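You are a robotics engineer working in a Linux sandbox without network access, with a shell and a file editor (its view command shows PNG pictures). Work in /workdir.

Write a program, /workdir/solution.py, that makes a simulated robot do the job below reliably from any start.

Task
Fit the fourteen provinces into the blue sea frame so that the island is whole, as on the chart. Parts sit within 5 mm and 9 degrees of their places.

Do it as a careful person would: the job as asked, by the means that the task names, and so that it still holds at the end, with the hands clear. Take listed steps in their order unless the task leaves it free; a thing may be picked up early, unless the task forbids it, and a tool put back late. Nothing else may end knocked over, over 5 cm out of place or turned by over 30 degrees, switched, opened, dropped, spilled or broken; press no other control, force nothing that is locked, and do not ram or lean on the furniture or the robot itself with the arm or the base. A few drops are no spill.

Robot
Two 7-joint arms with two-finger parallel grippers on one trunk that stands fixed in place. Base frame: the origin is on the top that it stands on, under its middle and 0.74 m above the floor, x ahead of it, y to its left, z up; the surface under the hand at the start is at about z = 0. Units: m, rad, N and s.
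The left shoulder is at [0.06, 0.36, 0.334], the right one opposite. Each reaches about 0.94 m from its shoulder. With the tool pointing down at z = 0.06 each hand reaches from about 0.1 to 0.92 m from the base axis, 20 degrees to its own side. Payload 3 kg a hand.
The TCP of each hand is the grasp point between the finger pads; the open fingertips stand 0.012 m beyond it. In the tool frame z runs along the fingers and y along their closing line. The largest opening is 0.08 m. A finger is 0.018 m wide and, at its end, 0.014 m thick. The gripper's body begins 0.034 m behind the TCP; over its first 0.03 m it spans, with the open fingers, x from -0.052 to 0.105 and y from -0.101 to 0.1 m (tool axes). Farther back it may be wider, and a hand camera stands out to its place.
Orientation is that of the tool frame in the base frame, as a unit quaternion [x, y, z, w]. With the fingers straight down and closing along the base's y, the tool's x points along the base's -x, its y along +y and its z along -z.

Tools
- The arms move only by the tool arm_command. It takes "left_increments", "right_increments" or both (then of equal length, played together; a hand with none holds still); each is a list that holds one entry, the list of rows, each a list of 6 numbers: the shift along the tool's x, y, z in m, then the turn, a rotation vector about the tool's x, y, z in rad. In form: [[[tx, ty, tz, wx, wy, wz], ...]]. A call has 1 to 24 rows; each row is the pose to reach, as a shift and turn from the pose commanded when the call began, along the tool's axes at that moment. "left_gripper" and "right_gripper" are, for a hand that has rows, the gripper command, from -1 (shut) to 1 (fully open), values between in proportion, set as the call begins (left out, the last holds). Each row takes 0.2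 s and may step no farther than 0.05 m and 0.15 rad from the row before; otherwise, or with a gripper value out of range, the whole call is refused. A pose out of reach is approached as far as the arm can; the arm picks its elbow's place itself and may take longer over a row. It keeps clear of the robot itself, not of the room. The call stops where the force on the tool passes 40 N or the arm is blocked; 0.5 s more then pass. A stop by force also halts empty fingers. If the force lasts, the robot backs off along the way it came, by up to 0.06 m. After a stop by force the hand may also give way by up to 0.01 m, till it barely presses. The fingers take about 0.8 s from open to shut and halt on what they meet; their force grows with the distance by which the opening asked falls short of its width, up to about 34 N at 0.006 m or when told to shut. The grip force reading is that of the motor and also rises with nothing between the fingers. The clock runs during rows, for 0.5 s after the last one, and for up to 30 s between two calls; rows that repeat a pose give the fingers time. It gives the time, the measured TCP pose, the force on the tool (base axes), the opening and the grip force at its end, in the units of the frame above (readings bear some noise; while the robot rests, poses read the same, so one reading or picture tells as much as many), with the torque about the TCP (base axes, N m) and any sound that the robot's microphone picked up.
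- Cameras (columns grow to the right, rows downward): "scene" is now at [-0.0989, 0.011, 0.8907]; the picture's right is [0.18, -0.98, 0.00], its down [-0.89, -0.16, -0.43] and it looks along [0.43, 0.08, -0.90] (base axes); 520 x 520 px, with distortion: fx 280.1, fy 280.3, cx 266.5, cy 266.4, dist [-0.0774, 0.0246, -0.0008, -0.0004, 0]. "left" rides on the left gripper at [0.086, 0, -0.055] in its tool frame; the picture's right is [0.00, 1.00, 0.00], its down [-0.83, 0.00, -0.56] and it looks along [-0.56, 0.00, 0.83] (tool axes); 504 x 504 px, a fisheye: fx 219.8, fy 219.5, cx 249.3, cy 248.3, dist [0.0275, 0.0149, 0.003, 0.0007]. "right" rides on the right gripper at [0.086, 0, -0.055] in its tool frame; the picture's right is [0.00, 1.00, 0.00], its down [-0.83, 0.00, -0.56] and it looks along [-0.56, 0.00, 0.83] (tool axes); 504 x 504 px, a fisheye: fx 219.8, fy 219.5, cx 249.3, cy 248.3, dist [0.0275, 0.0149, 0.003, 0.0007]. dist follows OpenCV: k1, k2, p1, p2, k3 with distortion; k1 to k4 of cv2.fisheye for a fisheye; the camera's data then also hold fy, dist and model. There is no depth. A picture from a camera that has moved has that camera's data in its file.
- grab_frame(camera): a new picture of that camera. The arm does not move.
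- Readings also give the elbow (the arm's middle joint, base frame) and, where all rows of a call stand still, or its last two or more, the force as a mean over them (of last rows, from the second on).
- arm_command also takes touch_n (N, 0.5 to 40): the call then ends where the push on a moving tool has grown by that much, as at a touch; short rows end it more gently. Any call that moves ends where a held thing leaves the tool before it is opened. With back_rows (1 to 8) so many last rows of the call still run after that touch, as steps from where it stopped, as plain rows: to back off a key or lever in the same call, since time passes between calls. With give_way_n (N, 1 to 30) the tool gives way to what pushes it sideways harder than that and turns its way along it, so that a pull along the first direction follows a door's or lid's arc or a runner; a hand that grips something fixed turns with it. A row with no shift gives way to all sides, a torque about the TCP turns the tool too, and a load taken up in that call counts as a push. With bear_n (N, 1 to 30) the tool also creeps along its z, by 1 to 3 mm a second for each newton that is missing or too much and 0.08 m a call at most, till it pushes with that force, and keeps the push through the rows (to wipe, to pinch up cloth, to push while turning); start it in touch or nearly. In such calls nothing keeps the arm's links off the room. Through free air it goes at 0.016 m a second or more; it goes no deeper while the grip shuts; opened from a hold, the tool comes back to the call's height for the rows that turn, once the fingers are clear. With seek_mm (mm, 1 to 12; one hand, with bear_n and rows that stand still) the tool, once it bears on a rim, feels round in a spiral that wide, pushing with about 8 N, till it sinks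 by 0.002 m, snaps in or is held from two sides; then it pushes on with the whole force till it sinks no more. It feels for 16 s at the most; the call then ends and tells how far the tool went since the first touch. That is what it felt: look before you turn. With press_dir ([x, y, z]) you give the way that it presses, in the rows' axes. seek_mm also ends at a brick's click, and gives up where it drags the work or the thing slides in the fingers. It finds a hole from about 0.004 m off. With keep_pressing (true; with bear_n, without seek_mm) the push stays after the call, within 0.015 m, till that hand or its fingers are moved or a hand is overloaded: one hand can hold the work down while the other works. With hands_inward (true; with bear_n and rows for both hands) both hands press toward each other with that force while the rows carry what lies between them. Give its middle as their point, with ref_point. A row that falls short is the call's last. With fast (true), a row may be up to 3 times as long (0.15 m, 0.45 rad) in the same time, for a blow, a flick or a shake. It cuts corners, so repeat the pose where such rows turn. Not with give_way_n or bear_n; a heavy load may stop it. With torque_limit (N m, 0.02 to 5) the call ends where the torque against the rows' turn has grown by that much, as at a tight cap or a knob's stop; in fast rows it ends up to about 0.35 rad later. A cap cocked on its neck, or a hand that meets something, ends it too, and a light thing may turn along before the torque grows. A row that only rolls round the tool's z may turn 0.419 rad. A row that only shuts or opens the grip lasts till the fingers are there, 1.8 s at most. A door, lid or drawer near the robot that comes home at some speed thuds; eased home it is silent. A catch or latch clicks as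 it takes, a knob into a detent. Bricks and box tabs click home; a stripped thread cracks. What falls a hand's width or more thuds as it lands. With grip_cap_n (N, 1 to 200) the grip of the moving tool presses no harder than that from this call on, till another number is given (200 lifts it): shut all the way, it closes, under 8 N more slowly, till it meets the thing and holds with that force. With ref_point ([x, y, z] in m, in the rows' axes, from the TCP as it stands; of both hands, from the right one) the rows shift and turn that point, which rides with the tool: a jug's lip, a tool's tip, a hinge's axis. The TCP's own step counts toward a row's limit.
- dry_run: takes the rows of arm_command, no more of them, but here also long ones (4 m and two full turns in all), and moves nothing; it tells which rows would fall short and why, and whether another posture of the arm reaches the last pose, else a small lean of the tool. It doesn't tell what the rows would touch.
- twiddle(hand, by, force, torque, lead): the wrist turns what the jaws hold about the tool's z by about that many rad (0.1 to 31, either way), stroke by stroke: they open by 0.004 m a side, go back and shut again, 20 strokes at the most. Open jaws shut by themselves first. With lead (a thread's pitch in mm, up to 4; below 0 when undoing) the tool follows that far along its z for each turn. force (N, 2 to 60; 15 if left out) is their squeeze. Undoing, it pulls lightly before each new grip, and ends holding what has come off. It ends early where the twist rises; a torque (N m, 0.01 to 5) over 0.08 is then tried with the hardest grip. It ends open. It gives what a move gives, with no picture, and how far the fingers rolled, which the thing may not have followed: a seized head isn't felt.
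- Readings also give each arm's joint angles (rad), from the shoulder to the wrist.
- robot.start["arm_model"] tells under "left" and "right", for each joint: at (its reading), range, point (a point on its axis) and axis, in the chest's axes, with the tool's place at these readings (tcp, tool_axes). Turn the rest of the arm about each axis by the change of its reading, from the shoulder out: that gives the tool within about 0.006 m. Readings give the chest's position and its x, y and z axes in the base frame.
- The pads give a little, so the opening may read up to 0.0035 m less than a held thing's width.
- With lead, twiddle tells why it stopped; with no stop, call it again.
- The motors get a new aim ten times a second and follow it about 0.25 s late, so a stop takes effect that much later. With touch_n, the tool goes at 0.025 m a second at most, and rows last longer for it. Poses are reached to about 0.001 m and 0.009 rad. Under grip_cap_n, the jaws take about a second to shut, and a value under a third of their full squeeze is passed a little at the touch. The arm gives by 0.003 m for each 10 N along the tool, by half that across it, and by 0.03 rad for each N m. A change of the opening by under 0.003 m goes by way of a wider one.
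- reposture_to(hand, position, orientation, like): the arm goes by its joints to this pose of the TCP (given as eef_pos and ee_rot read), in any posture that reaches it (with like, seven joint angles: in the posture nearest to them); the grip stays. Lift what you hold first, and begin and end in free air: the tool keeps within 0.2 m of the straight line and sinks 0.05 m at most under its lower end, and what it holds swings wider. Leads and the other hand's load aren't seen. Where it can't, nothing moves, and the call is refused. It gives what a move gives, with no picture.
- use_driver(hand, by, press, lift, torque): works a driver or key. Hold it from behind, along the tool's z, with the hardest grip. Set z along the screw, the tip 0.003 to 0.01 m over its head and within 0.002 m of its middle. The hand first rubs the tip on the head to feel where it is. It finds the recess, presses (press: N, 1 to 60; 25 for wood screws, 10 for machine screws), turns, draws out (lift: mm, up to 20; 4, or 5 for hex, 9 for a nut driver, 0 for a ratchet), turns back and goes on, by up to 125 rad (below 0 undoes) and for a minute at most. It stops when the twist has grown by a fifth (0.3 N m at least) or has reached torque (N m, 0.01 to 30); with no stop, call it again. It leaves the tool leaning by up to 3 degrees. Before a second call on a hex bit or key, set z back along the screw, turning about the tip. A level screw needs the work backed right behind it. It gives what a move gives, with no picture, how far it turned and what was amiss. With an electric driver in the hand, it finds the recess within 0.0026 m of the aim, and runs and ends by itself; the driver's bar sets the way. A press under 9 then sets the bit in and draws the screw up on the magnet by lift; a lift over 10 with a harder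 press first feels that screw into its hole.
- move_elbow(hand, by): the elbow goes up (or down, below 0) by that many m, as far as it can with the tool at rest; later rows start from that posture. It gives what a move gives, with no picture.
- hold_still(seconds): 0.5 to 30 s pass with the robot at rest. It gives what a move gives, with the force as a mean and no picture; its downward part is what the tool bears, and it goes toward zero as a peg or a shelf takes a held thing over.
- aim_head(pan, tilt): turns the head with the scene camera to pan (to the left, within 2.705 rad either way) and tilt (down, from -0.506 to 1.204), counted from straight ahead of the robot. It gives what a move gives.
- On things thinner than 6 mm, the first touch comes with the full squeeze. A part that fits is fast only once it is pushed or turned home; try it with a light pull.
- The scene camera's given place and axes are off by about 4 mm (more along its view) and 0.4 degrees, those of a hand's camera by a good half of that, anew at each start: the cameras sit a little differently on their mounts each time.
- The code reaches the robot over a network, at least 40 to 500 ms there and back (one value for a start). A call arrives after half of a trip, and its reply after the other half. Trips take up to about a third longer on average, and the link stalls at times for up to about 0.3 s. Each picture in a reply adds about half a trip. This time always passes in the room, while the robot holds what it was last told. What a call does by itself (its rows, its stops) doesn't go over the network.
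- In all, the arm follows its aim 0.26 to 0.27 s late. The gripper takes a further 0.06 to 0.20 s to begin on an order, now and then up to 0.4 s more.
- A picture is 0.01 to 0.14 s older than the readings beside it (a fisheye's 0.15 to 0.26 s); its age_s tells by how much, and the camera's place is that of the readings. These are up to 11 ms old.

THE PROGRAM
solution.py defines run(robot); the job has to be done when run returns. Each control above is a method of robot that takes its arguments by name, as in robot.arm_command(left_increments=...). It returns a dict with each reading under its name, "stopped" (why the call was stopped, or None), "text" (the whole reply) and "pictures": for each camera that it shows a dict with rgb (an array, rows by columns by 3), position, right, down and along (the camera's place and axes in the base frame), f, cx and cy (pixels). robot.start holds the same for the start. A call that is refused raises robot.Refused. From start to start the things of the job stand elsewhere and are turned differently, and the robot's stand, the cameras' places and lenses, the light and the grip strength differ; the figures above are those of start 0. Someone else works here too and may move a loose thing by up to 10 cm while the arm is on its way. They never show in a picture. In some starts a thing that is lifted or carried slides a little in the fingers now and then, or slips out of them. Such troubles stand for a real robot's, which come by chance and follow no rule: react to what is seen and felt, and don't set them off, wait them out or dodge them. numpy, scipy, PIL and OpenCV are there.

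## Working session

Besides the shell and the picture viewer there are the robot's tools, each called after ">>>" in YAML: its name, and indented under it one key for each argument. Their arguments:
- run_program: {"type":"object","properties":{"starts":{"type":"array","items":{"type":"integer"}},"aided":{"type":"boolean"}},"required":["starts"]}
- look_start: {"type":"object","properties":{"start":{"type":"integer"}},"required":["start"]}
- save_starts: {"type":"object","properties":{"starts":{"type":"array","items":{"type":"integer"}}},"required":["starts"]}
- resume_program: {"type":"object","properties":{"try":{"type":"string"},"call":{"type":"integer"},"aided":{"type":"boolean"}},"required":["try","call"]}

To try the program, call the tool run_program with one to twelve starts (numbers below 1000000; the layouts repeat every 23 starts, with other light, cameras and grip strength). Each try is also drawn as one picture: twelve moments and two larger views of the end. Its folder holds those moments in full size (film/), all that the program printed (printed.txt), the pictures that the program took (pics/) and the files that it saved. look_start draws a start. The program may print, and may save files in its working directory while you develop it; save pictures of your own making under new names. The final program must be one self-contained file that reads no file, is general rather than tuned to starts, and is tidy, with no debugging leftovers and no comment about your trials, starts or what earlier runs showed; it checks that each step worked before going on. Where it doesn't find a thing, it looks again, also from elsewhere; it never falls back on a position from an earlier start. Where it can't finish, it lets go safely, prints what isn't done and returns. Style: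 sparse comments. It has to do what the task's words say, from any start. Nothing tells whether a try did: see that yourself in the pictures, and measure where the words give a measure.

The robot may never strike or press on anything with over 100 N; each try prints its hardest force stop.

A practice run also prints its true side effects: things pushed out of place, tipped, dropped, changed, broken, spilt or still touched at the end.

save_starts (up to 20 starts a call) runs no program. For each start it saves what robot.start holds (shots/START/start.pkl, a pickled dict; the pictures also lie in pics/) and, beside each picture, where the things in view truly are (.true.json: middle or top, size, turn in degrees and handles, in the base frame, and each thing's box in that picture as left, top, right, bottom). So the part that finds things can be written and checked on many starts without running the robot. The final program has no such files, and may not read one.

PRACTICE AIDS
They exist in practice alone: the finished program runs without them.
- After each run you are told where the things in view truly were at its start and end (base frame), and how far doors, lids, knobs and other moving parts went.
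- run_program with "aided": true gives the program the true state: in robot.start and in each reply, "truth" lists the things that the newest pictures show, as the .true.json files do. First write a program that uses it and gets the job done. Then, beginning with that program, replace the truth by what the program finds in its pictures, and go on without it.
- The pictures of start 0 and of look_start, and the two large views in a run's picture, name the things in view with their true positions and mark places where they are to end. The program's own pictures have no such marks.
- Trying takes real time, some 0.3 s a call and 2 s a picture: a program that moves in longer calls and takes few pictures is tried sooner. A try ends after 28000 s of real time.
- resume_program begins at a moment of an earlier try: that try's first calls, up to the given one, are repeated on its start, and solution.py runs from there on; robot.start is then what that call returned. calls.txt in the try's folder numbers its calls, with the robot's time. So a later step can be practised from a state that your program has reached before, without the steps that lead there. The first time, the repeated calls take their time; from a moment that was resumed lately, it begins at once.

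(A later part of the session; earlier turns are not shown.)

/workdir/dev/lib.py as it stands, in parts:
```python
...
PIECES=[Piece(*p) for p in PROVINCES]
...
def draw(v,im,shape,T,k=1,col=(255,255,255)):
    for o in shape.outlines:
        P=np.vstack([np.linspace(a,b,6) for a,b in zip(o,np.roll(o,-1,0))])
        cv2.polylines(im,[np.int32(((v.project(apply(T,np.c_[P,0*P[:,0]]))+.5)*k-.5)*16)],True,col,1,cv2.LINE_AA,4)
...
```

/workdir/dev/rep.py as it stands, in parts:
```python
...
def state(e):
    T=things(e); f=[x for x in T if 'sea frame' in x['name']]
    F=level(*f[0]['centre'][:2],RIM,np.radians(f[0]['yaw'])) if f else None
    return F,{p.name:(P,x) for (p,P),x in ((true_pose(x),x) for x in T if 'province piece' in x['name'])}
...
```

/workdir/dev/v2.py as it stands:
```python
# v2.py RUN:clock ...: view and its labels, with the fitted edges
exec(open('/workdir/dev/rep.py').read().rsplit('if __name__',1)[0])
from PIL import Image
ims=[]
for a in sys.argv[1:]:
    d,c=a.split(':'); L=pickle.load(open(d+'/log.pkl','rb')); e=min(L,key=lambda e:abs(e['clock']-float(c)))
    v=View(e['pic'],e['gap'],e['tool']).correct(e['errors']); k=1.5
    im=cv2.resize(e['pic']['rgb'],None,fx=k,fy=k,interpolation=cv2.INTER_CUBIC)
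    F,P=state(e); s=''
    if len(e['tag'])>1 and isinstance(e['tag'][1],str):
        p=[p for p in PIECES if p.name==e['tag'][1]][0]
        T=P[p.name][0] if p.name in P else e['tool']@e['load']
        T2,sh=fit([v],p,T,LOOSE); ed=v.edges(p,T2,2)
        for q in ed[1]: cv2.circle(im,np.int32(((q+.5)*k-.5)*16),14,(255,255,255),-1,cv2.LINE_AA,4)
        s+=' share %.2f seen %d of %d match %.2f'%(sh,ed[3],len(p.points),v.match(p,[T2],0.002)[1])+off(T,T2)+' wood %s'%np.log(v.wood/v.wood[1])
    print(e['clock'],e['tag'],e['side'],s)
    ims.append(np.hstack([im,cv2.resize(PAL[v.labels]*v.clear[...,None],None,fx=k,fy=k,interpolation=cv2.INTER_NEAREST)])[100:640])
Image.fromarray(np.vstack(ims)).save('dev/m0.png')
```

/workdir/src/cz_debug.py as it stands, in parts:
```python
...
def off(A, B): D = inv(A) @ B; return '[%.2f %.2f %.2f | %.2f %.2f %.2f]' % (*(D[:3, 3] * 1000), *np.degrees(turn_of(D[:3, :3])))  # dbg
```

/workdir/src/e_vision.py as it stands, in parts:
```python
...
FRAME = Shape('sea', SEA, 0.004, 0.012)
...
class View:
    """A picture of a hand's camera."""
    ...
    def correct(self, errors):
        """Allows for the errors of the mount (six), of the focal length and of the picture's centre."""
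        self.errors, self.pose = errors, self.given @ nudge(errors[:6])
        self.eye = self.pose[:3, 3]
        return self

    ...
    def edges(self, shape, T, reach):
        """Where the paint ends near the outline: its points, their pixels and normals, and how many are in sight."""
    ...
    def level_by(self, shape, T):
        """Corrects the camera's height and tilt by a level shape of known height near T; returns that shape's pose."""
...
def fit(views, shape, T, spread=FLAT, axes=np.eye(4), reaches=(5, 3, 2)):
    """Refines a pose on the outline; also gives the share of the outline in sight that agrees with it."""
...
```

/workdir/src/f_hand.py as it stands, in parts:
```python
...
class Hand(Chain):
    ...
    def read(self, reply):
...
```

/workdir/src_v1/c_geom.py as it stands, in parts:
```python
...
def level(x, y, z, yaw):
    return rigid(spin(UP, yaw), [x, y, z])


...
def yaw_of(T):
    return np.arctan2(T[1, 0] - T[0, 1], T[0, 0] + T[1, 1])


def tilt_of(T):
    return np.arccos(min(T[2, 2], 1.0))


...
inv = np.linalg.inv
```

```bash
cd /workdir && cat > dev/t25.py <<'E'
# belief of the held piece (in frame axes) against the truth, in the picture after it was seated
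exec(open('/workdir/dev/rep.py').read().rsplit('if __name__',1)[0])
rows=[]
for d in sys.argv[1:]:
    L=pickle.load(open(d+'/log.pkl','rb'))
    for a,e in zip(L,L[1:]):
        if e['tag'][0]=='seated' and a['tag'][0]=='low':
            F,P=state(a); n=e['tag'][1]
            if n in P and F is not None:
                D=inv(inv(F)@P[n][0])@inv(e['frame'])@a['tool']@e['load']
                rows.append((d[9:],n,a['clock'],*(D[:3,3]*1e3),np.degrees(yaw_of(D)),np.degrees(tilt_of(D)),a['tool'][2,0]))
for n in [p.name for p in PIECES]:
    A=np.array([r[3:7] for r in rows if r[1]==n]); print('%-18s'%n,len(A),A.mean(0).round(2),A.std(0).round(2))
for r in rows:
    if np.hypot(*r[3:5])>1.7 or abs(r[6])>2.2: print(r[:3],np.round(r[3:],2))
E
python3 dev/t25.py runs/018_start* runs/016_start*; python3 dev/v2.py runs/018_start24:265 runs/018_start34:655
```

```text
south-east teal    20 [ 0.08  0.03  0.52 -0.19] [0.42 0.51 0.89 0.5 ]
eastern purple     20 [ 0.09  0.19  0.34 -0.35] [0.43 0.54 0.59 0.55]
eastern green      20 [-0.08 -0.3   0.11  0.09] [0.3  0.64 0.51 0.6 ]
southern red       20 [-0.12 -0.12  0.23 -0.15] [0.6  0.35 0.25 0.44]
north-east pink    20 [ 0.16 -0.04  0.36 -0.03] [0.48 0.5  0.41 0.74]
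inland yellow      20 [-0.16 -0.08  0.27  0.33] [0.63 0.72 0.59 0.4 ]
inland teal        20 [ 0.49 -0.24  0.4   0.18] [0.53 0.43 0.54 0.6 ]
northern green     20 [-0.2  -0.4   0.41  0.09] [0.5  0.37 0.49 0.54]
north-west yellow  20 [ 0.01 -0.04  0.38  0.04] [0.46 0.4  0.58 0.39]
inland red         20 [ 0.04 -0.04  0.33 -0.4 ] [0.46 0.53 0.49 2.07]
southern orange    20 [ 0.52 -0.31  0.32  0.09] [0.46 0.45 0.42 0.47]
western purple     20 [-0.09 -0.15  0.29  0.02] [0.34 0.43 0.34 0.64]
western orange     20 [-0.35 -0.18  0.55  0.03] [0.52 0.53 0.51 0.42]
south-west pink    20 [-0.09 -0.21  0.47 -0.14] [0.29 0.44 0.67 0.43]
('start42', 'eastern green', 223.9) [-0.42 -2.15  0.8  -0.46  0.22 -0.25]
('start9', 'inland red', 518.5) [ 0.07 -0.48  1.56 -9.28  0.04 -0.23]
265.2 ('low', 'north-east pink') right  share 0.75 seen 87 of 139 match 0.59[-1.28 0.91 0.05 | 0.20 2.00 -0.01] wood [ 0.2604  0.     -0.494 ]
655.1 ('over', 'southern orange') left  share 0.31 seen 66 of 143 match 0.42[-0.43 -0.37 2.38 | -5.23 -4.07 -0.62] wood [ 0.2889  0.     -0.5109]
```

View /workdir/dev/m0.png

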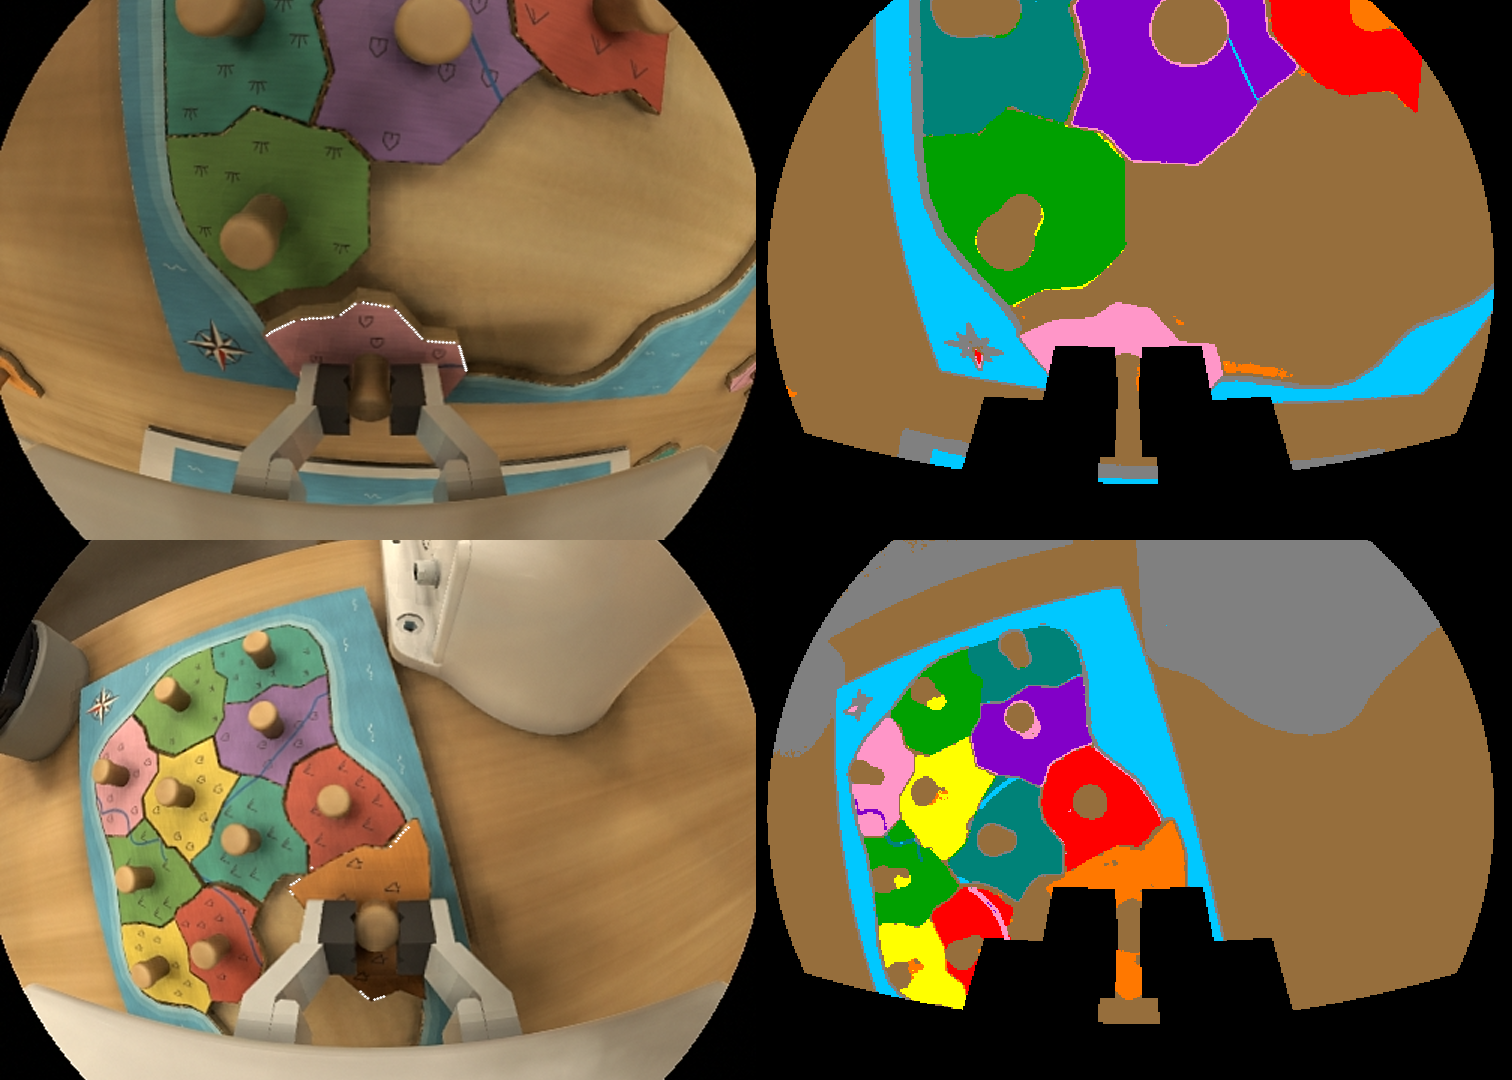

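```bash
cd /workdir && cat > dev/t26.py <<'E'
exec(open('/workdir/dev/rep.py').read().rsplit('if __name__',1)[0])
from PIL import Image
L=pickle.load(open('runs/016_start9/log.pkl','rb')); p=PIECES[9]; ims=[]
es=[e for e in L if e['tag'][1:]==('inland red',) and e['tag'][0] in('over','low','seated') and e['clock']>505]
for e,nx in zip(es,es[1:]):
    v=View(e['pic'],e['gap'],e['tool']).correct(e['errors']); F,P=state(e); v.level_by(FRAME,nx['frame'])
    Tt=P[p.name][0]; B=e['tool']@nx['load']; A=e['tool']@e['load']
    print(e['clock'],'prior-truth',off(Tt,A),'belief-truth',off(Tt,B))
    jaws = level(0, 0, 0.014, np.arctan2(-e['load'][1, 0], e['load'][1, 1]))
    for a in (-.16,-.08,0,.08,.16):
        T,s=fit([v],p,A@level(0,0,0,a),[0.002, 0.002, 0.002, 0, 0.05, 0.05],jaws); print('   ',a,'%.2f'%s,off(Tt,T),len(v.edges(p,T,2)[0]),v.edges(p,T,2)[3])
    k=5; im=cv2.resize(e['pic']['rgb'],None,fx=k,fy=k,interpolation=cv2.INTER_CUBIC)
    draw(v,im,p,B,k,(255,255,255)); draw(v,im,p,fit([v],p,Tt,[0.002,0.002,0,0,0,0.01])[0],k,(0,255,0)); ims.append(im[1250:1700,850:1750])
Image.fromarray(np.vstack(ims)).save('dev/m0.png')
E
python3 dev/t26.py
```

```text
510.7 prior-truth [-1.14 -0.51 1.89 | -0.06 0.18 -1.41] belief-truth [-0.94 1.01 1.98 | 3.34 -1.98 -5.60]
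    -0.16 0.45 [-0.95 0.95 2.11 | 3.39 -2.28 -6.17] 38 69
    -0.08 0.45 [-0.94 1.01 2.04 | 3.45 -2.11 -5.78] 38 68
    0 0.43 [-0.98 0.98 2.15 | 3.48 -1.94 -4.52] 40 68
    0.08 0.39 [-0.67 1.29 3.86 | 7.12 -3.72 1.64] 35 65
    0.16 0.36 [-0.29 1.84 3.55 | 7.13 -3.35 5.01] 34 61
513.2 prior-truth [-0.69 0.90 1.48 | 0.05 -0.11 -6.15] belief-truth [-0.78 -0.71 1.32 | -2.45 1.27 -5.44]
    -0.16 0.32 [-1.74 0.53 0.98 | -0.96 0.56 -14.59] 39 72
    -0.08 0.53 [-0.84 -0.99 1.45 | -2.55 1.47 -5.32] 48 72
    0 0.55 [-0.78 -0.72 1.32 | -2.45 1.27 -5.43] 46 72
    0.08 0.54 [-0.92 -1.26 1.65 | -2.63 1.23 -5.64] 51 72
    0.16 0.51 [-0.34 1.26 1.99 | 0.44 -0.29 1.73] 43 66
518.5 prior-truth [-0.35 -0.41 1.56 | -0.01 0.03 -5.86] belief-truth [-0.66 -0.04 1.56 | -0.01 0.03 -9.55]
    -0.16 0.46 [-0.40 0.18 1.92 | 1.96 -1.30 -9.36] 48 71
    -0.08 0.44 [-0.38 0.18 1.93 | 2.06 -1.25 -9.11] 49 71
    0 0.45 [-0.37 0.24 1.90 | 2.16 -1.20 -8.88] 47 71
    0.08 0.36 [-0.40 0.45 2.15 | 2.62 -1.32 -7.01] 48 70
    0.16 0.36 [-0.40 0.76 3.97 | 5.97 -2.75 2.86] 42 66
```

View /workdir/dev/m0.png

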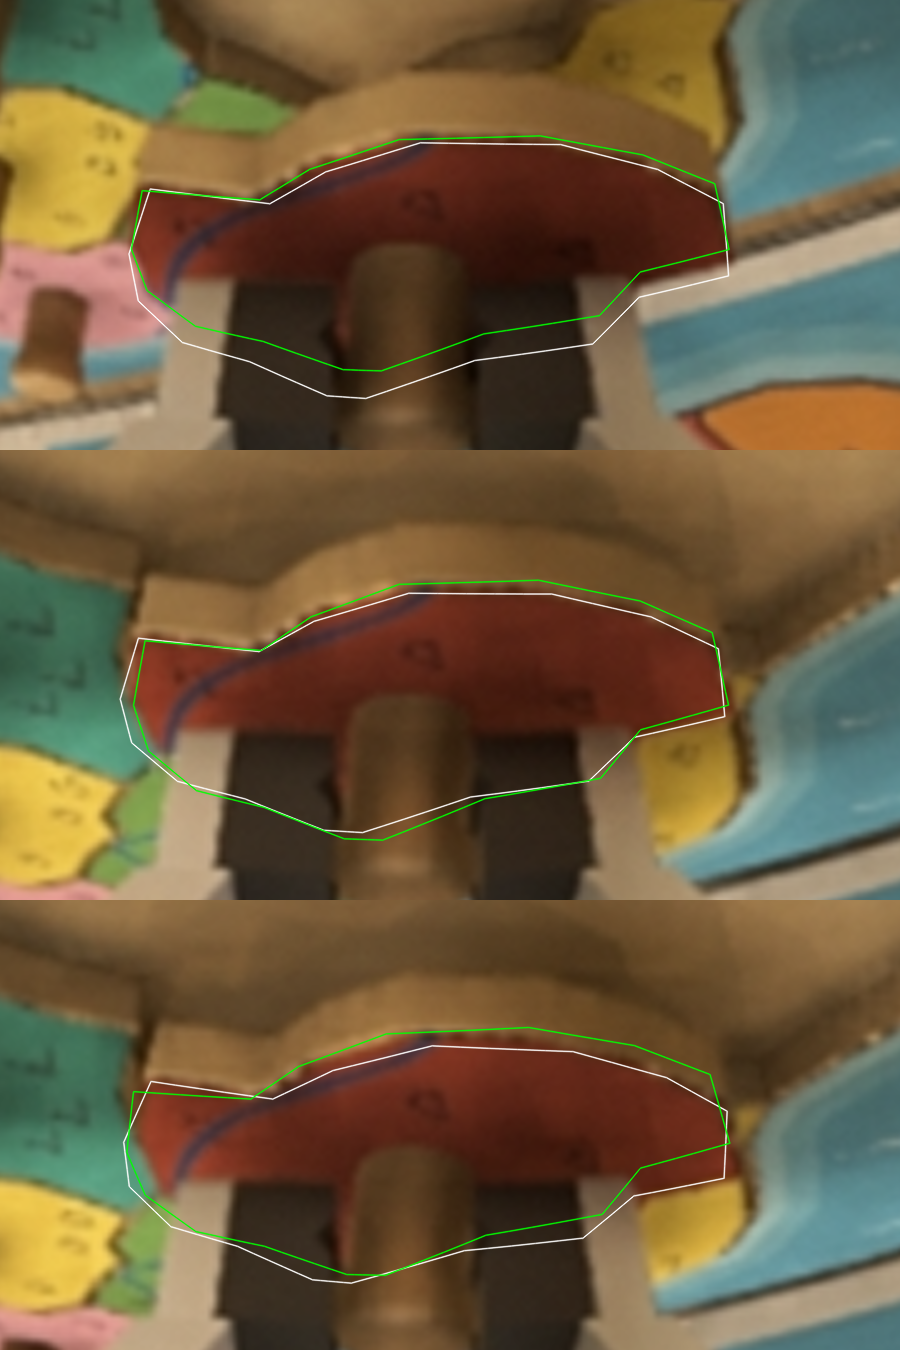

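```bash
cd /workdir; ls; wc -l src/*; cat build.sh
```

```text
__pycache__
build.sh
dev
pics
runs
shots
solution.py
src
src_v1
start0
   17 src/a_head.py
   47 src/b_model.py
   72 src/c_geom.py
    5 src/cz_debug.py
  227 src/d_arm.py
  254 src/e_vision.py
   57 src/ez_tray.py
  142 src/f_hand.py
   49 src/fz_grips.py
  570 src/g_job.py
 1440 total
#!/bin/bash
cd /workdir
if [ "$1" = final ]; then cat src/*.py | grep -v '# dbg$' | python3 dev/tidy.py > solution.py; else cat src/*.py > solution.py; fi
python3 -m py_compile solution.py && wc -l solution.py
```

```bash
cd /workdir; cat src/g_job.py
```

```text
HOVER, CARRY = 0.04, 0.05
Plan = namedtuple('Plan', 'cost hand grip first last goal')


def carried(T):
    """A piece's pose at carrying height."""
    return level(*T[:2, 3], CARRY + PLATE, yaw_of(T))


def on_table(T):
    return T[2, 3] < PLATE + 0.001


class Job:
    def __init__(self, robot):
        self.room = Room()
        self.hands = [Hand(robot, side, self.room) for side in ('left', 'right')]
        self.hands[0].mate, self.hands[1].mate = self.hands[::-1]
        self.pieces = [Piece(*province) for province in PROVINCES]
        self.tray = Tray(self.pieces)
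        self.frame, self.table, self.chart_score = None, None, 0.45
        self.rng = np.random.default_rng(0)

    def loose(self):
        return [piece for piece in self.pieces if piece.seat is None]

    def able(self):
        return [hand for hand in self.hands if hand.calibrated]

    def known(self, but=None):
        """The pieces that have been seen, with their poses."""
        return [(piece, piece.pose if piece.seat is None else self.frame @ piece.seat)
                for piece in self.pieces if piece is not but and piece.pose is not None]

    def knobs(self, but=None):
        return np.reshape([T[:3, 3] + (KNOB - 0.005) * T[:3, 2] for _, T in self.known(but)], (-1, 3))

    def map_room(self, but=None):
        self.room.frame, self.room.knobs = self.frame, self.knobs(but)

    def is_free(self, points, margin, but):
        """Whether points on the table are that far from the frame and from the other pieces."""
        taken = [apply(T, scale * piece.points)[:, :2] for piece, T in self.known(but) for scale in (0.4, 1)]
        near = cdist(points[:, :2], np.vstack([np.zeros((0, 2)), *taken])).min(1, initial=1)
        return ~on_frame(self.frame, points, margin) & (near > margin)

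    # Seeing

    def look_at(self, point, height, yaws=ALL_YAWS[::2], hands=None):
        """A view of a point, or None if no arm gets there."""
        point = np.array([point[0], point[1], 0])
        options = [(*hand.vantage(point, height, yaws), hand) for hand in hands or self.hands]
        cost, q, hand = min(options, key=lambda option: option[0])
        if q is None:
            return None
        try:
            hand.mate.park()
            hand.travel(q)
        except Blocked as trouble:
            note('look_at blocked', trouble)  # dbg
            return None
        return hand.look()

    def take_in(self, view):
        """Adds what a view shows of the chart, the frame and the loose pieces on the table."""
        if self.chart_score < 0.62:
            chart, score = find_chart(view)
            if score > self.chart_score:
                self.room.chart, self.chart_score = chart, score
                self.room.wall = chart[0, 3] + CHART_DEPTH + CHART_HALF_WIDTH * abs(chart[0, 0])
                note('chart', chart[:2, 3], np.degrees(yaw_of(chart)), score)  # dbg
        if self.frame is None:
            self.frame = find_frame(view)
            if self.frame is not None: note('frame', self.frame[:2, 3], np.degrees(yaw_of(self.frame)))  # dbg
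        for colour in {piece.colour for piece in self.loose() if piece.trust < 0.55}:
            kinds = [piece for piece in self.pieces if piece.colour == colour]
            for spot in view.spots(colour, PLATE):
                if self.room.chart is not None and self.room.distance(spot) < 0:
                    continue
                if self.frame is not None and on_frame(self.frame, spot):
                    continue
                piece, T, trust = recognise(view, kinds, spot)
                if trust > piece.trust and piece.seat is None:
                    piece.pose, piece.trust = T, trust
                    note('  seen', piece.name, T[:2, 3], '%.0f %.2f' % (np.degrees(yaw_of(T)), trust))  # dbg

    def survey(self, wanted, yaws):
        """Looks over the table till the frame, the chart and the wanted pieces are known."""
        rows = ((0.36, (0.25, 0.52, 0.8, 0, -0.22, -0.45)), (0.17, (-0.55, -0.14, 0.14, 0.58, 0.85)),
                (0.55, (0.8, 0.5, 0.2, -0.1, -0.4)))
        for point in ((x, y) for x, ys in rows for y in ys):
            if self.frame is not None and self.room.chart is not None and all(p.trust > 0.3 for p in wanted):
                return
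            if self.frame is None or abs(point[1] - self.frame[1, 3]) < 0.6:
                TAG[0] = ('survey', point)  # dbg
                view = self.look_at(point, 0.4 if point[0] > 0.3 else 0.3, yaws)
                note('survey', point, None if view is None else view.eye)  # dbg
                if view:
                    self.take_in(view)

    def find_stray(self, view, piece):
        """Looks around a piece's last pose for it, also aslant or on top of others."""
        T, score = view.match(piece, turned(level(*piece.pose[:2, 3], RIM + 0.005, 0), np.pi, 0.12), 0.12)
        T, score, share = find_aslant(view, piece, T)
        twin = any(other.colour == piece.colour and other.trust and apart(T, pose)[0] < 0.02
                   for other, pose in self.known(piece))
        note('  stray', piece.name, T[:3, 3], 'tilt %.0f score %.2f share %.2f' % (np.degrees(tilt_of(T)), score, share))  # dbg
        if score > 0.45 and share > 0.3 and not twin and self.room.distance(T[:3, 3]) > 0:
            piece.pose, piece.trust = T, 0.35

    def find(self, piece):
        """Looks for a piece near its last pose, then on the frame, then all over the table."""
        for spot in [T for T in (piece.pose, self.frame) if T is not None]:
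            for side in (0, np.pi):
                TAG[0] = ('find', piece.name)  # dbg
                view = self.look_at(spot[:3, 3], 0.2, side + grid(1.2, 0.4))
                if view:
                    self.take_in(view)
                    if not piece.trust:
                        piece.pose = spot
                        self.find_stray(view, piece)
                if piece.trust:
                    return
        self.survey([piece], ALL_YAWS[::2])
        if not piece.trust:
            raise Blocked('it is not to be seen')

    def calibrate(self, hand):
        """Finds the errors of a hand's camera from views of the frame from four sides."""
        TAG[0] = ('calib',)  # dbg
        for height in (0.16, 0.2, 0.18):
            views = [self.look_at(self.frame[:3, 3], height, side + grid(0.6, 0.3), [hand])
                     for side in np.arange(-1, 3) * np.pi / 2]
            if any(views):
                errors, frame, share = calibrate([view for view in views if view], self.frame)
                note('calibrated', hand.side, sum(map(bool, views)), errors[:6] * 1000, frame[:2, 3], np.degrees(yaw_of(frame)), share)  # dbg
                if share > 0.72:
                    hand.errors, hand.calibrated, self.frame = errors, True, frame
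                    return

    def track_frame(self, view):
        """Updates the frame's pose, and the view's height and tilt; returns how far the corners have moved."""
        T, share = fit([view], FRAME, self.frame)
        if share < 0.5:
            other = view.match(FRAME, turned(self.frame, 0.8, 0.04), 0.13)[0]
            T, share = max((T, share), fit([view], FRAME, other), key=lambda result: result[1])
        if share < 0.25:
            raise Blocked('the frame is not in view')
        T = view.level_by(FRAME, T)
        distance, turn = apart(T, self.frame)
        note('  frame share %.2f moved' % share, off(self.frame, T))  # dbg
        self.frame = T
        return distance + 0.17 * turn

    def locate(self, view, piece):
        """Updates a loose piece's pose from a near view; returns how far it has moved."""
        T, score = view.match(piece, turned(level(*piece.pose[:2, 3], PLATE, yaw_of(piece.pose)), 0.12, 0.06), 0.02)
        T, share = fit([view], piece, T)
        found = score > 0.25 and share > 0.7 and not on_frame(self.frame, T[:3, 3])
        if not found:
            T, score, share = find_aslant(view, piece, piece.pose)
            found = score > 0.45 and share > 0.3
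        note('  locate %.2f %.2f' % (score, share), off(piece.pose, T), T[:3, 3])  # dbg
        if not found:
            piece.trust = 0
            self.take_in(view)
            raise Blocked('it is not where it was')
        (distance, turn), piece.pose = apart(T, piece.pose), T
        return distance + 0.04 * turn

    def measure_load(self, hand, view, piece):
        """Updates the held piece's pose in the fingers."""
        expected = hand.pose @ hand.load
        jaws = level(0, 0, 0.014, np.arctan2(-hand.load[1, 0], hand.load[1, 1]))
        slid, turning = [0.002, 0.002, 0.002, 0, 0.05, 0.05], [0.002, 0.002, 0, 0, 0, 0.05]
        T, share = fit([view], piece, expected, slid, jaws)
        if share < 0.6:
            other = view.match(piece, turned(expected, 0.6, 0.05), 0.008)[0]
            T, share = max((T, share), fit([view], piece, other, slid, jaws), key=lambda result: result[1])
        D = inv(expected) @ T
        free = T  # dbg
        if abs(D[2, 3]) < 0.001 and tilt_of(D) < 0.045:
            T, share = fit([view], piece, expected @ level(*D[:2, 3], 0, yaw_of(D)), turning)
        note('  load %.2f gap %.4f' % (share, hand.gap), off(expected @ jaws, T @ jaws), off(expected @ jaws, free @ jaws))  # dbg
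        if share < 0.3 or not hand.holds():
            raise Blocked('it is not in the fingers as it should be')
        hand.load = inv(hand.pose) @ T

    def watch(self, hand, piece):
        """Measures the frame and the held piece in one picture; returns how far the frame has moved."""
        view = hand.look()
        moved = self.track_frame(view)
        self.measure_load(hand, view, piece)
        return moved

    def seat_in(self, view, piece):
        """Where in the frame a view shows a placed piece, and the score."""
        T, score = view.match(piece, turned(self.frame @ piece.seat, 0.16, 0.04), 0.007)
        T = fit([view], piece, T, [0.001, 0.001, 0, 0, 0, 0.02], reaches=(3, 2))[0]
        return inv(self.frame) @ T, score

    def unseat(self, piece):
        piece.pose, piece.trust, piece.seat = self.frame @ piece.seat, 0, None

    def check_seat(self, view, piece):
        """Updates the seats around a piece just let go; one that is not flat shows away from where it was put."""
        self.track_frame(view)
        for other in self.pieces:
            if other.seat is not None and apart(other.home, piece.home)[0] < 0.08:
                T, score = self.seat_in(view, other)
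                note('    seat %-18s %.2f' % (other.name, score), off(other.home, other.seat), off(other.home, T))  # dbg
                if score > 0.45 and apart(T, other.seat)[0] < 0.0033:
                    other.seat = T
                elif other is piece:
                    self.unseat(piece)
        if piece.seat is None:
            raise Blocked('it does not lie flat in its place')

    def inspect(self):
        """Looks at the island from two sides; a piece that is not flat in its place counts as loose again."""
        TAG[0] = ('inspect',)  # dbg
        sights = {piece: [] for piece in self.pieces if piece.seat is not None}
        for side in (0, np.pi):
            view = self.look_at(self.frame[:3, 3], 0.22, side + grid(1.2, 0.3), self.able())
            if view:
                self.track_frame(view)
                for piece in sights:
                    sights[piece].append(self.seat_in(view, piece))
        for piece, found in sights.items():
            seats = [T for T, score in found if score > max(0.35, 0.6 * max(score for _, score in found))]
            errors = [apart(T, piece.home) for T in seats]
            note('inspect %-18s' % piece.name, np.array([f[1] for f in found]), *[off(piece.home, T) for T in seats], off(piece.home, piece.seat))  # dbg
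            flat = seats and apart(seats[0], seats[-1])[0] < 0.0033
            if found and not (flat and (np.mean(errors, 0) < [0.0046, 0.14]).all()):
                note('UNSEATED', piece.name)  # dbg
                self.unseat(piece)

    # Planning

    def plans(self, start, goals, grips, hands, failed=()):
        """For each grip that brings a thing from start to one of the goals, the best way to do so."""
        for hand in hands:
            hand.mind(PARK)
            usable = [(grip, *first) for grip, first in zip(grips, hand.choices([start @ grip.pose for grip in grips]))
                      if len(first[0])] if grips else []
            for goal in goals if usable else []:
                lasts = hand.choices([goal @ grip.pose for grip, _, _ in usable])
                for (grip, first, first_cost), (last, last_cost) in zip(usable, lasts):
                    if len(last):
                        cost = ((first_cost + 0.3 * hand.effort(first, hand.q))[:, None] + last_cost
                                + hand.effort(first[:, None], last))
                        i, j = np.unravel_index(cost.argmin(), cost.shape)
                        doubt = sum(3 for other, pose in failed if other is hand and apart(pose, grip.pose)[1] < 0.4)
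                        yield Plan(cost.min() + grip.cost + doubt, hand, grip, first[i], last[j], goal)

    def proved(self, plan, start, sliding):
        """The plan with the posture that hovers over the start as its first; None if a part of the way is not clear."""
        hand, grip = plan.hand, plan.grip.pose

        def follow(q, A, B):
            return None if q is None else hand.hover(q, A @ grip, B @ grip, -0.002)
        over = follow(plan.first, start, raised(start, HOVER))
        if sliding:
            ends = [follow(follow(plan.first, start, plan.goal), plan.goal, raised(plan.goal, HOVER))]
        else:
            ends = [follow(plan.first, start, carried(start)), follow(plan.last, plan.goal, carried(plan.goal))]
        if all(q is not None for q in [over, *ends]) and (sliding or hand.route(*ends, inv(grip), 16)):
            return plan._replace(first=over)
        return None

    def plan(self, start, goals, grip_sets, hands, failed=(), sliding=False):
        """The best plan, or None."""
        best = None
        for grips, good in grip_sets:
            plans = sorted(self.plans(start, goals, grips, hands, failed), key=lambda plan: plan.cost)
            for plan in plans[:200 if sliding else 16]:
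                if best and plan.cost > best.cost:
                    break
                best = self.proved(plan, start, sliding) or best
            if best and best.cost < good:
                break
        return best

    def free_spots(self, piece):
        """A few places in the open to set a piece down, among those where the pieces lay."""
        spots = np.array([(x, y, PLATE) for x in np.arange(0.1, 0.6, 0.02) for y in np.arange(-0.6, 1, 0.02)])
        spots = spots[self.is_free(spots, PIECE_RADIUS + 0.015, piece) & (self.table.find_simplex(spots[:, :2]) >= 0)]
        feet = cdist(spots, [hand.foot for hand in self.hands] + [np.zeros(3)])
        cost = (10 * np.maximum(0.26 - feet, 0).sum(1) + 10 * np.maximum(0.13 - self.room.distance(spots), 0)
                + 5 * np.maximum(feet - 0.8, 0).sum(1) + np.linalg.norm(spots - self.frame[:3, 3], axis=1))
        chosen = []
        for spot in spots[np.argsort(cost)]:
            if len(chosen) < 3 and all(np.linalg.norm(spot - other) > 0.12 for other in chosen):
                chosen.append(spot)
        return [level(*spot, yaw_of(piece.pose) + turn) for spot in chosen for turn in np.arange(4) * np.pi / 2]

    def dragging_plan(self, piece):
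        """A plan to draw a piece a little toward the open, by its knob or else by its plate."""
        pinches = []
        for grip in plate_grips(piece) if on_table(piece.pose) else []:
            fingers = np.outer([-1, 1], [0, grip.width / 2 + FINGER_ROOM, 0])
            if self.is_free(apply(piece.pose @ grip.pose, fingers), 0.012, piece).all():
                pinches.append(grip)
        for reach in (0.04, 0.025, 0.012):
            goals = [level(*reach * spin(UP, yaw)[:, 0], 0) @ piece.pose for yaw in ALL_YAWS]
            goals = sorted(goals, key=lambda T: self.crowding(T[None, :3, 3]) - 0.3 * T[0, 3])[:7]
            goals = [T for T in goals if self.is_free(apply(T, piece.points), 0.005, piece).all()][:2]
            plan = self.plan(piece.pose, goals, ANY_GRIPS + [(pinches, np.inf)], self.hands, piece.failed, sliding=True)
            if plan:
                return plan
        return None

    # Handling

    def approach(self, plan):
        plan.hand.mate.park()
        plan.hand.fingers(plan.grip.width + FINGER_ROOM)
        plan.hand.travel(plan.first)

    def grasp(self, hand, T, grip):
        """Goes down on a thing at pose T, and shuts the fingers."""
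        goal = T @ grip.pose
        hand.posture_at(goal, -0.003)
        hand.shift(rigid(goal[:3, :3], goal[:3, 3] + 0.022 * T[:3, 2]))
        if not hand.move(rigid(goal[:3, :3], goal[:3, 3] + 0.004 * T[:3, 2]), touch_n=5):
            raise Blocked('the fingers met something')
        hand.shift(goal)
        before = hand.pose  # dbg
        hand.fingers(0)
        note('  grip', off(goal, before), off(goal, hand.pose), '%.4f of %.4f' % (hand.gap, grip.width))  # dbg
        if abs(hand.gap + 0.0015 - grip.width) > 0.002 + 0.1 * grip.width:
            raise Blocked('the fingers missed it')

    def release(self, hand):
        hand.load = None
        hand.fingers(min(max(hand.gap + 0.0015, 2 * KNOB_RADIUS) + FINGER_ROOM, 0.08))
        if TAG[0][0] == 'seated': TAG[0] = ('opened', TAG[0][1]); hand.look()  # dbg
        hand.rise(CARRY + 0.022)

    def close_in(self, piece, plan):
        """Hovers over a piece till a near view confirms its pose."""
        self.approach(plan)
        TAG[0] = ('hover', piece.name)  # dbg
        for _ in range(3):
            if self.locate(plan.hand.look(), piece) < 0.006:
                break
            plan.hand.shift(raised(piece.pose @ plan.grip.pose, HOVER))

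    def pick(self, piece, plan):
        hand = plan.hand
        self.close_in(piece, plan)
        self.grasp(hand, piece.pose, plan.grip)
        hand.load = inv(hand.pose) @ piece.pose
        hand.put(raised(piece.pose, 0.012))
        hand.put(carried(piece.pose))
        if not hand.holds():
            raise Blocked('it stayed behind')

    def drag(self, start, plan):
        """Slides a thing over the table; returns its new pose."""
        hand = plan.hand
        self.grasp(hand, start, plan.grip)
        hand.move(plan.goal @ plan.grip.pose, 0.005, touch_n=25)
        T = hand.pose @ inv(plan.grip.pose)
        self.release(hand)
        return level(*T[:2, 3], start[2, 3], yaw_of(T))

    def carry(self, hand, goal):
        """Takes the load to carrying height over a pose."""
        hand.mind(hand.mate.q)
        low, high = goal @ inv(hand.load), carried(goal) @ inv(hand.load)
        (postures, costs), = hand.choices([low], least=-0.004)
        for q in postures[np.argsort(costs + hand.effort(postures, hand.q))[:8]]:
            over = hand.hover(q, low, high, -0.006)
            if over is not None and hand.route(hand.q, over, hand.load, 60):
                return hand.travel(over)
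        raise Blocked(f'the {hand.side} arm cannot take it there')

    def set_down(self, hand, piece):
        """Lowers the load till it touches, and lets go."""
        for _ in range(3):
            if not hand.move(raised(hand.pose, PLATE - 0.004 - (hand.pose @ hand.load)[2, 3]), 0.004, touch_n=3):
                break
        piece.pose, piece.trust = hand.pose @ hand.load, 0.5
        note('  set down', piece.pose[:3, 3])  # dbg
        self.release(hand)

    def miss(self, hand, piece, force, torque):
        """The step in the piece's axes (x, y, turn) that takes it off the rim on which it bears."""
        lever = np.cross(UP, torque + np.cross([0, 0, 0.022], force)) / max(force[2], 3)
        spot = apply(inv(hand.load), hand.pose[:3, :3].T @ lever) * [1, 1, 0]
        k = np.argmax(unit(piece.points) @ spot)
        inward = np.cross(UP, piece.tangents[k])
        note('    bears at', spot[:2] * 1000, 'rim', piece.points[k, :2] * 1000, force, torque)  # dbg
        sure = min(np.linalg.norm(spot) / np.linalg.norm(piece.points[k]), 1)
        return 0.0007 * sure * np.r_[inward[:2], np.cross(piece.points[k], inward)[2] / 0.04 ** 2]

    def enter(self, hand, piece, entry):
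        """Gets the piece down between its neighbours; where it lands on a rim, it is moved away from that."""
        offset = np.zeros(3)
        for _ in range(12):
            aim = entry @ level(*offset[:2], 0, offset[2])
            hand.put(raised(self.frame @ aim, PLATE + 0.003))
            TAG[0] = ('low', piece.name)  # dbg
            if self.watch(hand, piece) > 0.01:
                raise Blocked('the frame has moved')
            hand.put(raised(self.frame @ aim, PLATE + 0.001))
            force, torque = hand.force, hand.torque
            note('  above', off(self.frame @ entry, hand.pose @ hand.load))  # dbg
            if all(hand.put(raised(self.frame @ aim, height)) < 0.0014 for height in (PLATE - 0.0022, PLATE - 0.0042)):
                note('  IN after', _, off(self.frame @ entry, hand.pose @ hand.load), hand.force - force)  # dbg
                return
            note('  perched', off(self.frame @ entry, hand.pose @ hand.load))  # dbg
            D = inv(self.frame @ entry) @ hand.pose @ hand.load
            step = self.miss(hand, piece, hand.force - force, hand.torque - torque)
            offset = 0.8 * np.r_[D[:2, 3], yaw_of(D)] + step + self.rng.normal(0, [0.00015, 0.00015, 0.005])
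        raise Blocked('it does not go in')

    def insert(self, hand, piece):
        TAG[0] = ('over', piece.name)  # dbg
        for _ in range(3):
            self.carry(hand, self.frame @ piece.home)
            if self.watch(hand, piece) < 0.01:
                break
            self.map_room(piece)
        entry, seat = self.tray.way_in(piece)
        note('  play %.2f' % self.tray.play, off(piece.home, entry), off(piece.home, seat))  # dbg
        self.enter(hand, piece, entry)
        hand.put(raised(self.frame @ seat, 0.002))
        note('  slid', off(self.frame @ seat, hand.pose @ hand.load), hand.force)  # dbg
        short = hand.put(raised(self.frame @ seat, -0.0007))
        note('  floor', off(self.frame @ seat, hand.pose @ hand.load), hand.force)  # dbg
        if short > 0.0037:
            raise Blocked('it does not go down')
        D = inv(self.frame) @ hand.pose @ hand.load
        piece.seat = level(*D[:2, 3], piece.home[2, 3], yaw_of(D))
        TAG[0] = ('seated', piece.name); hand.look()  # dbg
        self.release(hand)
        TAG[0] = ('placed', piece.name)  # dbg
        self.check_seat(hand.look(), piece)

    def draw_out(self, piece, plan):
        note('== drag', piece.name, plan.hand.side, plan.goal[:2, 3], '%.2f lean %.2f width %.3f' % (plan.cost, plan.grip.pose[2, 0], plan.grip.width), plan.first)  # dbg
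        self.close_in(piece, plan)
        piece.pose = self.drag(piece.pose, plan)
        self.locate(plan.hand.look(), piece)

    def bring(self, piece):
        """One go at a piece: into its place, or else to where it is easier to take."""
        if not piece.trust:
            self.find(piece)
        self.map_room(piece)
        plan = direct = self.plan(piece.pose, [self.frame @ piece.home], EXACT_GRIPS, self.able(), piece.failed)
        slide = None
        if not direct or direct.cost > 6:
            slide = self.crowding(piece.pose[None, :3, 3]) > 0 and self.dragging_plan(piece)
            staged = slide or self.plan(piece.pose, self.free_spots(piece), ANY_GRIPS, self.hands, piece.failed)
            if staged and (not direct or staged.cost + 1.5 < direct.cost):
                plan = staged
        if plan is None:
            raise Blocked('it is out of reach')
        if plan is not slide: note('==', piece.name, plan.hand.side, 'direct' if plan is direct else plan.goal[:2, 3], '%.2f lean %.2f' % (plan.cost, plan.grip.pose[2, 0]), plan.first, plan.last)  # dbg
        piece.failed.append((plan.hand, plan.grip.pose))
        if plan is slide:
            self.draw_out(piece, plan)
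        elif plan is direct:
            self.pick(piece, plan)
            self.insert(plan.hand, piece)
        else:
            self.pick(piece, plan)
            self.carry(plan.hand, plan.goal)
            self.set_down(plan.hand, piece)
        piece.failed.clear()

    def recover(self, piece):
        """After a failed step, gets the hands free and clear."""
        for hand in self.hands:
            if hand.holds():
                hand.rise(hand.pose[2, 3] + CARRY + PLATE - (hand.pose @ hand.load)[2, 3])
                for spot in self.free_spots(piece) + [piece.pose] * int(on_table(piece.pose)):
                    with suppress(Blocked):
                        if hand.holds():
                            self.carry(hand, spot)
                        break
            if hand.holds():
                self.set_down(hand, piece)
            elif hand.load is not None:
                piece.pose, piece.trust = level(*(hand.pose @ hand.load)[:2, 3], PLATE, 0), 0
            if hand.opening == 0:
                self.release(hand)
            hand.rise(CARRY + 0.022)

    def crowding(self, points):
        """By how much any of some points is too near to the arms' feet or the mast."""
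        return (np.array([0.17, 0.17, 0.12]) - cdist(points, [hand.foot for hand in self.hands] + [np.zeros(3)])).max()

    def free_frame(self):
        """Where places in the frame are too near to the robot, draws it a little toward the open, by its rim."""
        places = np.array([piece.home[:3, 3] for piece in self.pieces])
        if self.crowding(apply(self.frame, places)) < 0.018:
            return

        def cost(T):
            pushed = np.maximum(PIECE_RADIUS - cdist(apply(T, FRAME.points), self.knobs()).min(0), 0).sum()
            return max(self.crowding(apply(T, places)), 0) + 0.3 * pushed + 0.1 * apart(T, self.frame)[0]
        shifts = [level(x, y, 0, 0) for x, y in product(grid(0.04, 0.005), repeat=2) if np.hypot(x, y) < 0.04]
        self.map_room()
        goal = min((T @ self.frame for T in shifts), key=cost)
        plan = self.plan(self.frame, [goal], [(rim_grips(), np.inf)], self.hands, sliding=True)
        note('free frame', plan and (plan.goal[:2, 3] - self.frame[:2, 3], plan.hand.side, plan.cost, plan.grip.pose[:3, 3]))  # dbg
        if plan:
            self.approach(plan)
            TAG[0] = ('rim',)  # dbg
            self.track_frame(plan.hand.look())
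            self.frame = self.drag(self.frame, plan)
            self.track_frame(plan.hand.look())

    def prepare(self):
        for hand in self.hands:
            hand.fingers(2 * KNOB_RADIUS + FINGER_ROOM)
            hand.rise(0.36)
        for hand in self.hands:
            self.take_in(hand.look())
        self.survey(self.pieces, grid(0.5, 0.5))
        self.survey([], ALL_YAWS[::2])
        if self.frame is None or self.room.chart is None:
            raise Blocked('the frame and the chart are not both to be seen')
        things = np.vstack([self.knobs()[:, :2], apply(self.frame, np.c_[SEA[0], np.zeros(4)])[:, :2]])
        self.table = Delaunay(things)
        self.room.span = things[:, 1].min() - 0.15, things[:, 1].max() + 0.15
        self.room.wall = max(self.room.wall, things[:, 0].max() + PIECE_RADIUS)
        for hand in sorted(self.hands, key=lambda hand: np.abs(hand.q - PARK).max() < 0.3):
            self.calibrate(hand)
        try:
            self.free_frame()
        except Blocked as trouble:
            note('BLOCKED', trouble)  # dbg
            self.recover(None)

    def work(self):
        self.prepare()
        for _ in range(3):
            for piece in self.loose():
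                for _ in range(7):
                    try:
                        self.bring(piece)
                    except Blocked as trouble:
                        note('BLOCKED', trouble)  # dbg
                        self.recover(piece)
                    if piece.seat is not None:
                        break
            self.inspect()
            if not self.loose():
                break


def run(robot):
    job = Job(robot)
    CLOCK[:], JOB[:] = job.hands, [job]  # dbg
    OUT[:] = [open('notes.txt', 'w')]  # dbg
    for step in (job.work, *(hand.park for hand in job.hands)):
        try:
            step()
        except (Blocked, robot.Refused) as trouble:
            print('Stopped:', trouble)
        finally:  # dbg
            pickle.dump(LOG, open('log.pkl', 'wb'))  # dbg
    for piece in job.loose():
        print(f'Not done: the {piece.name} province is not in its place.')
```

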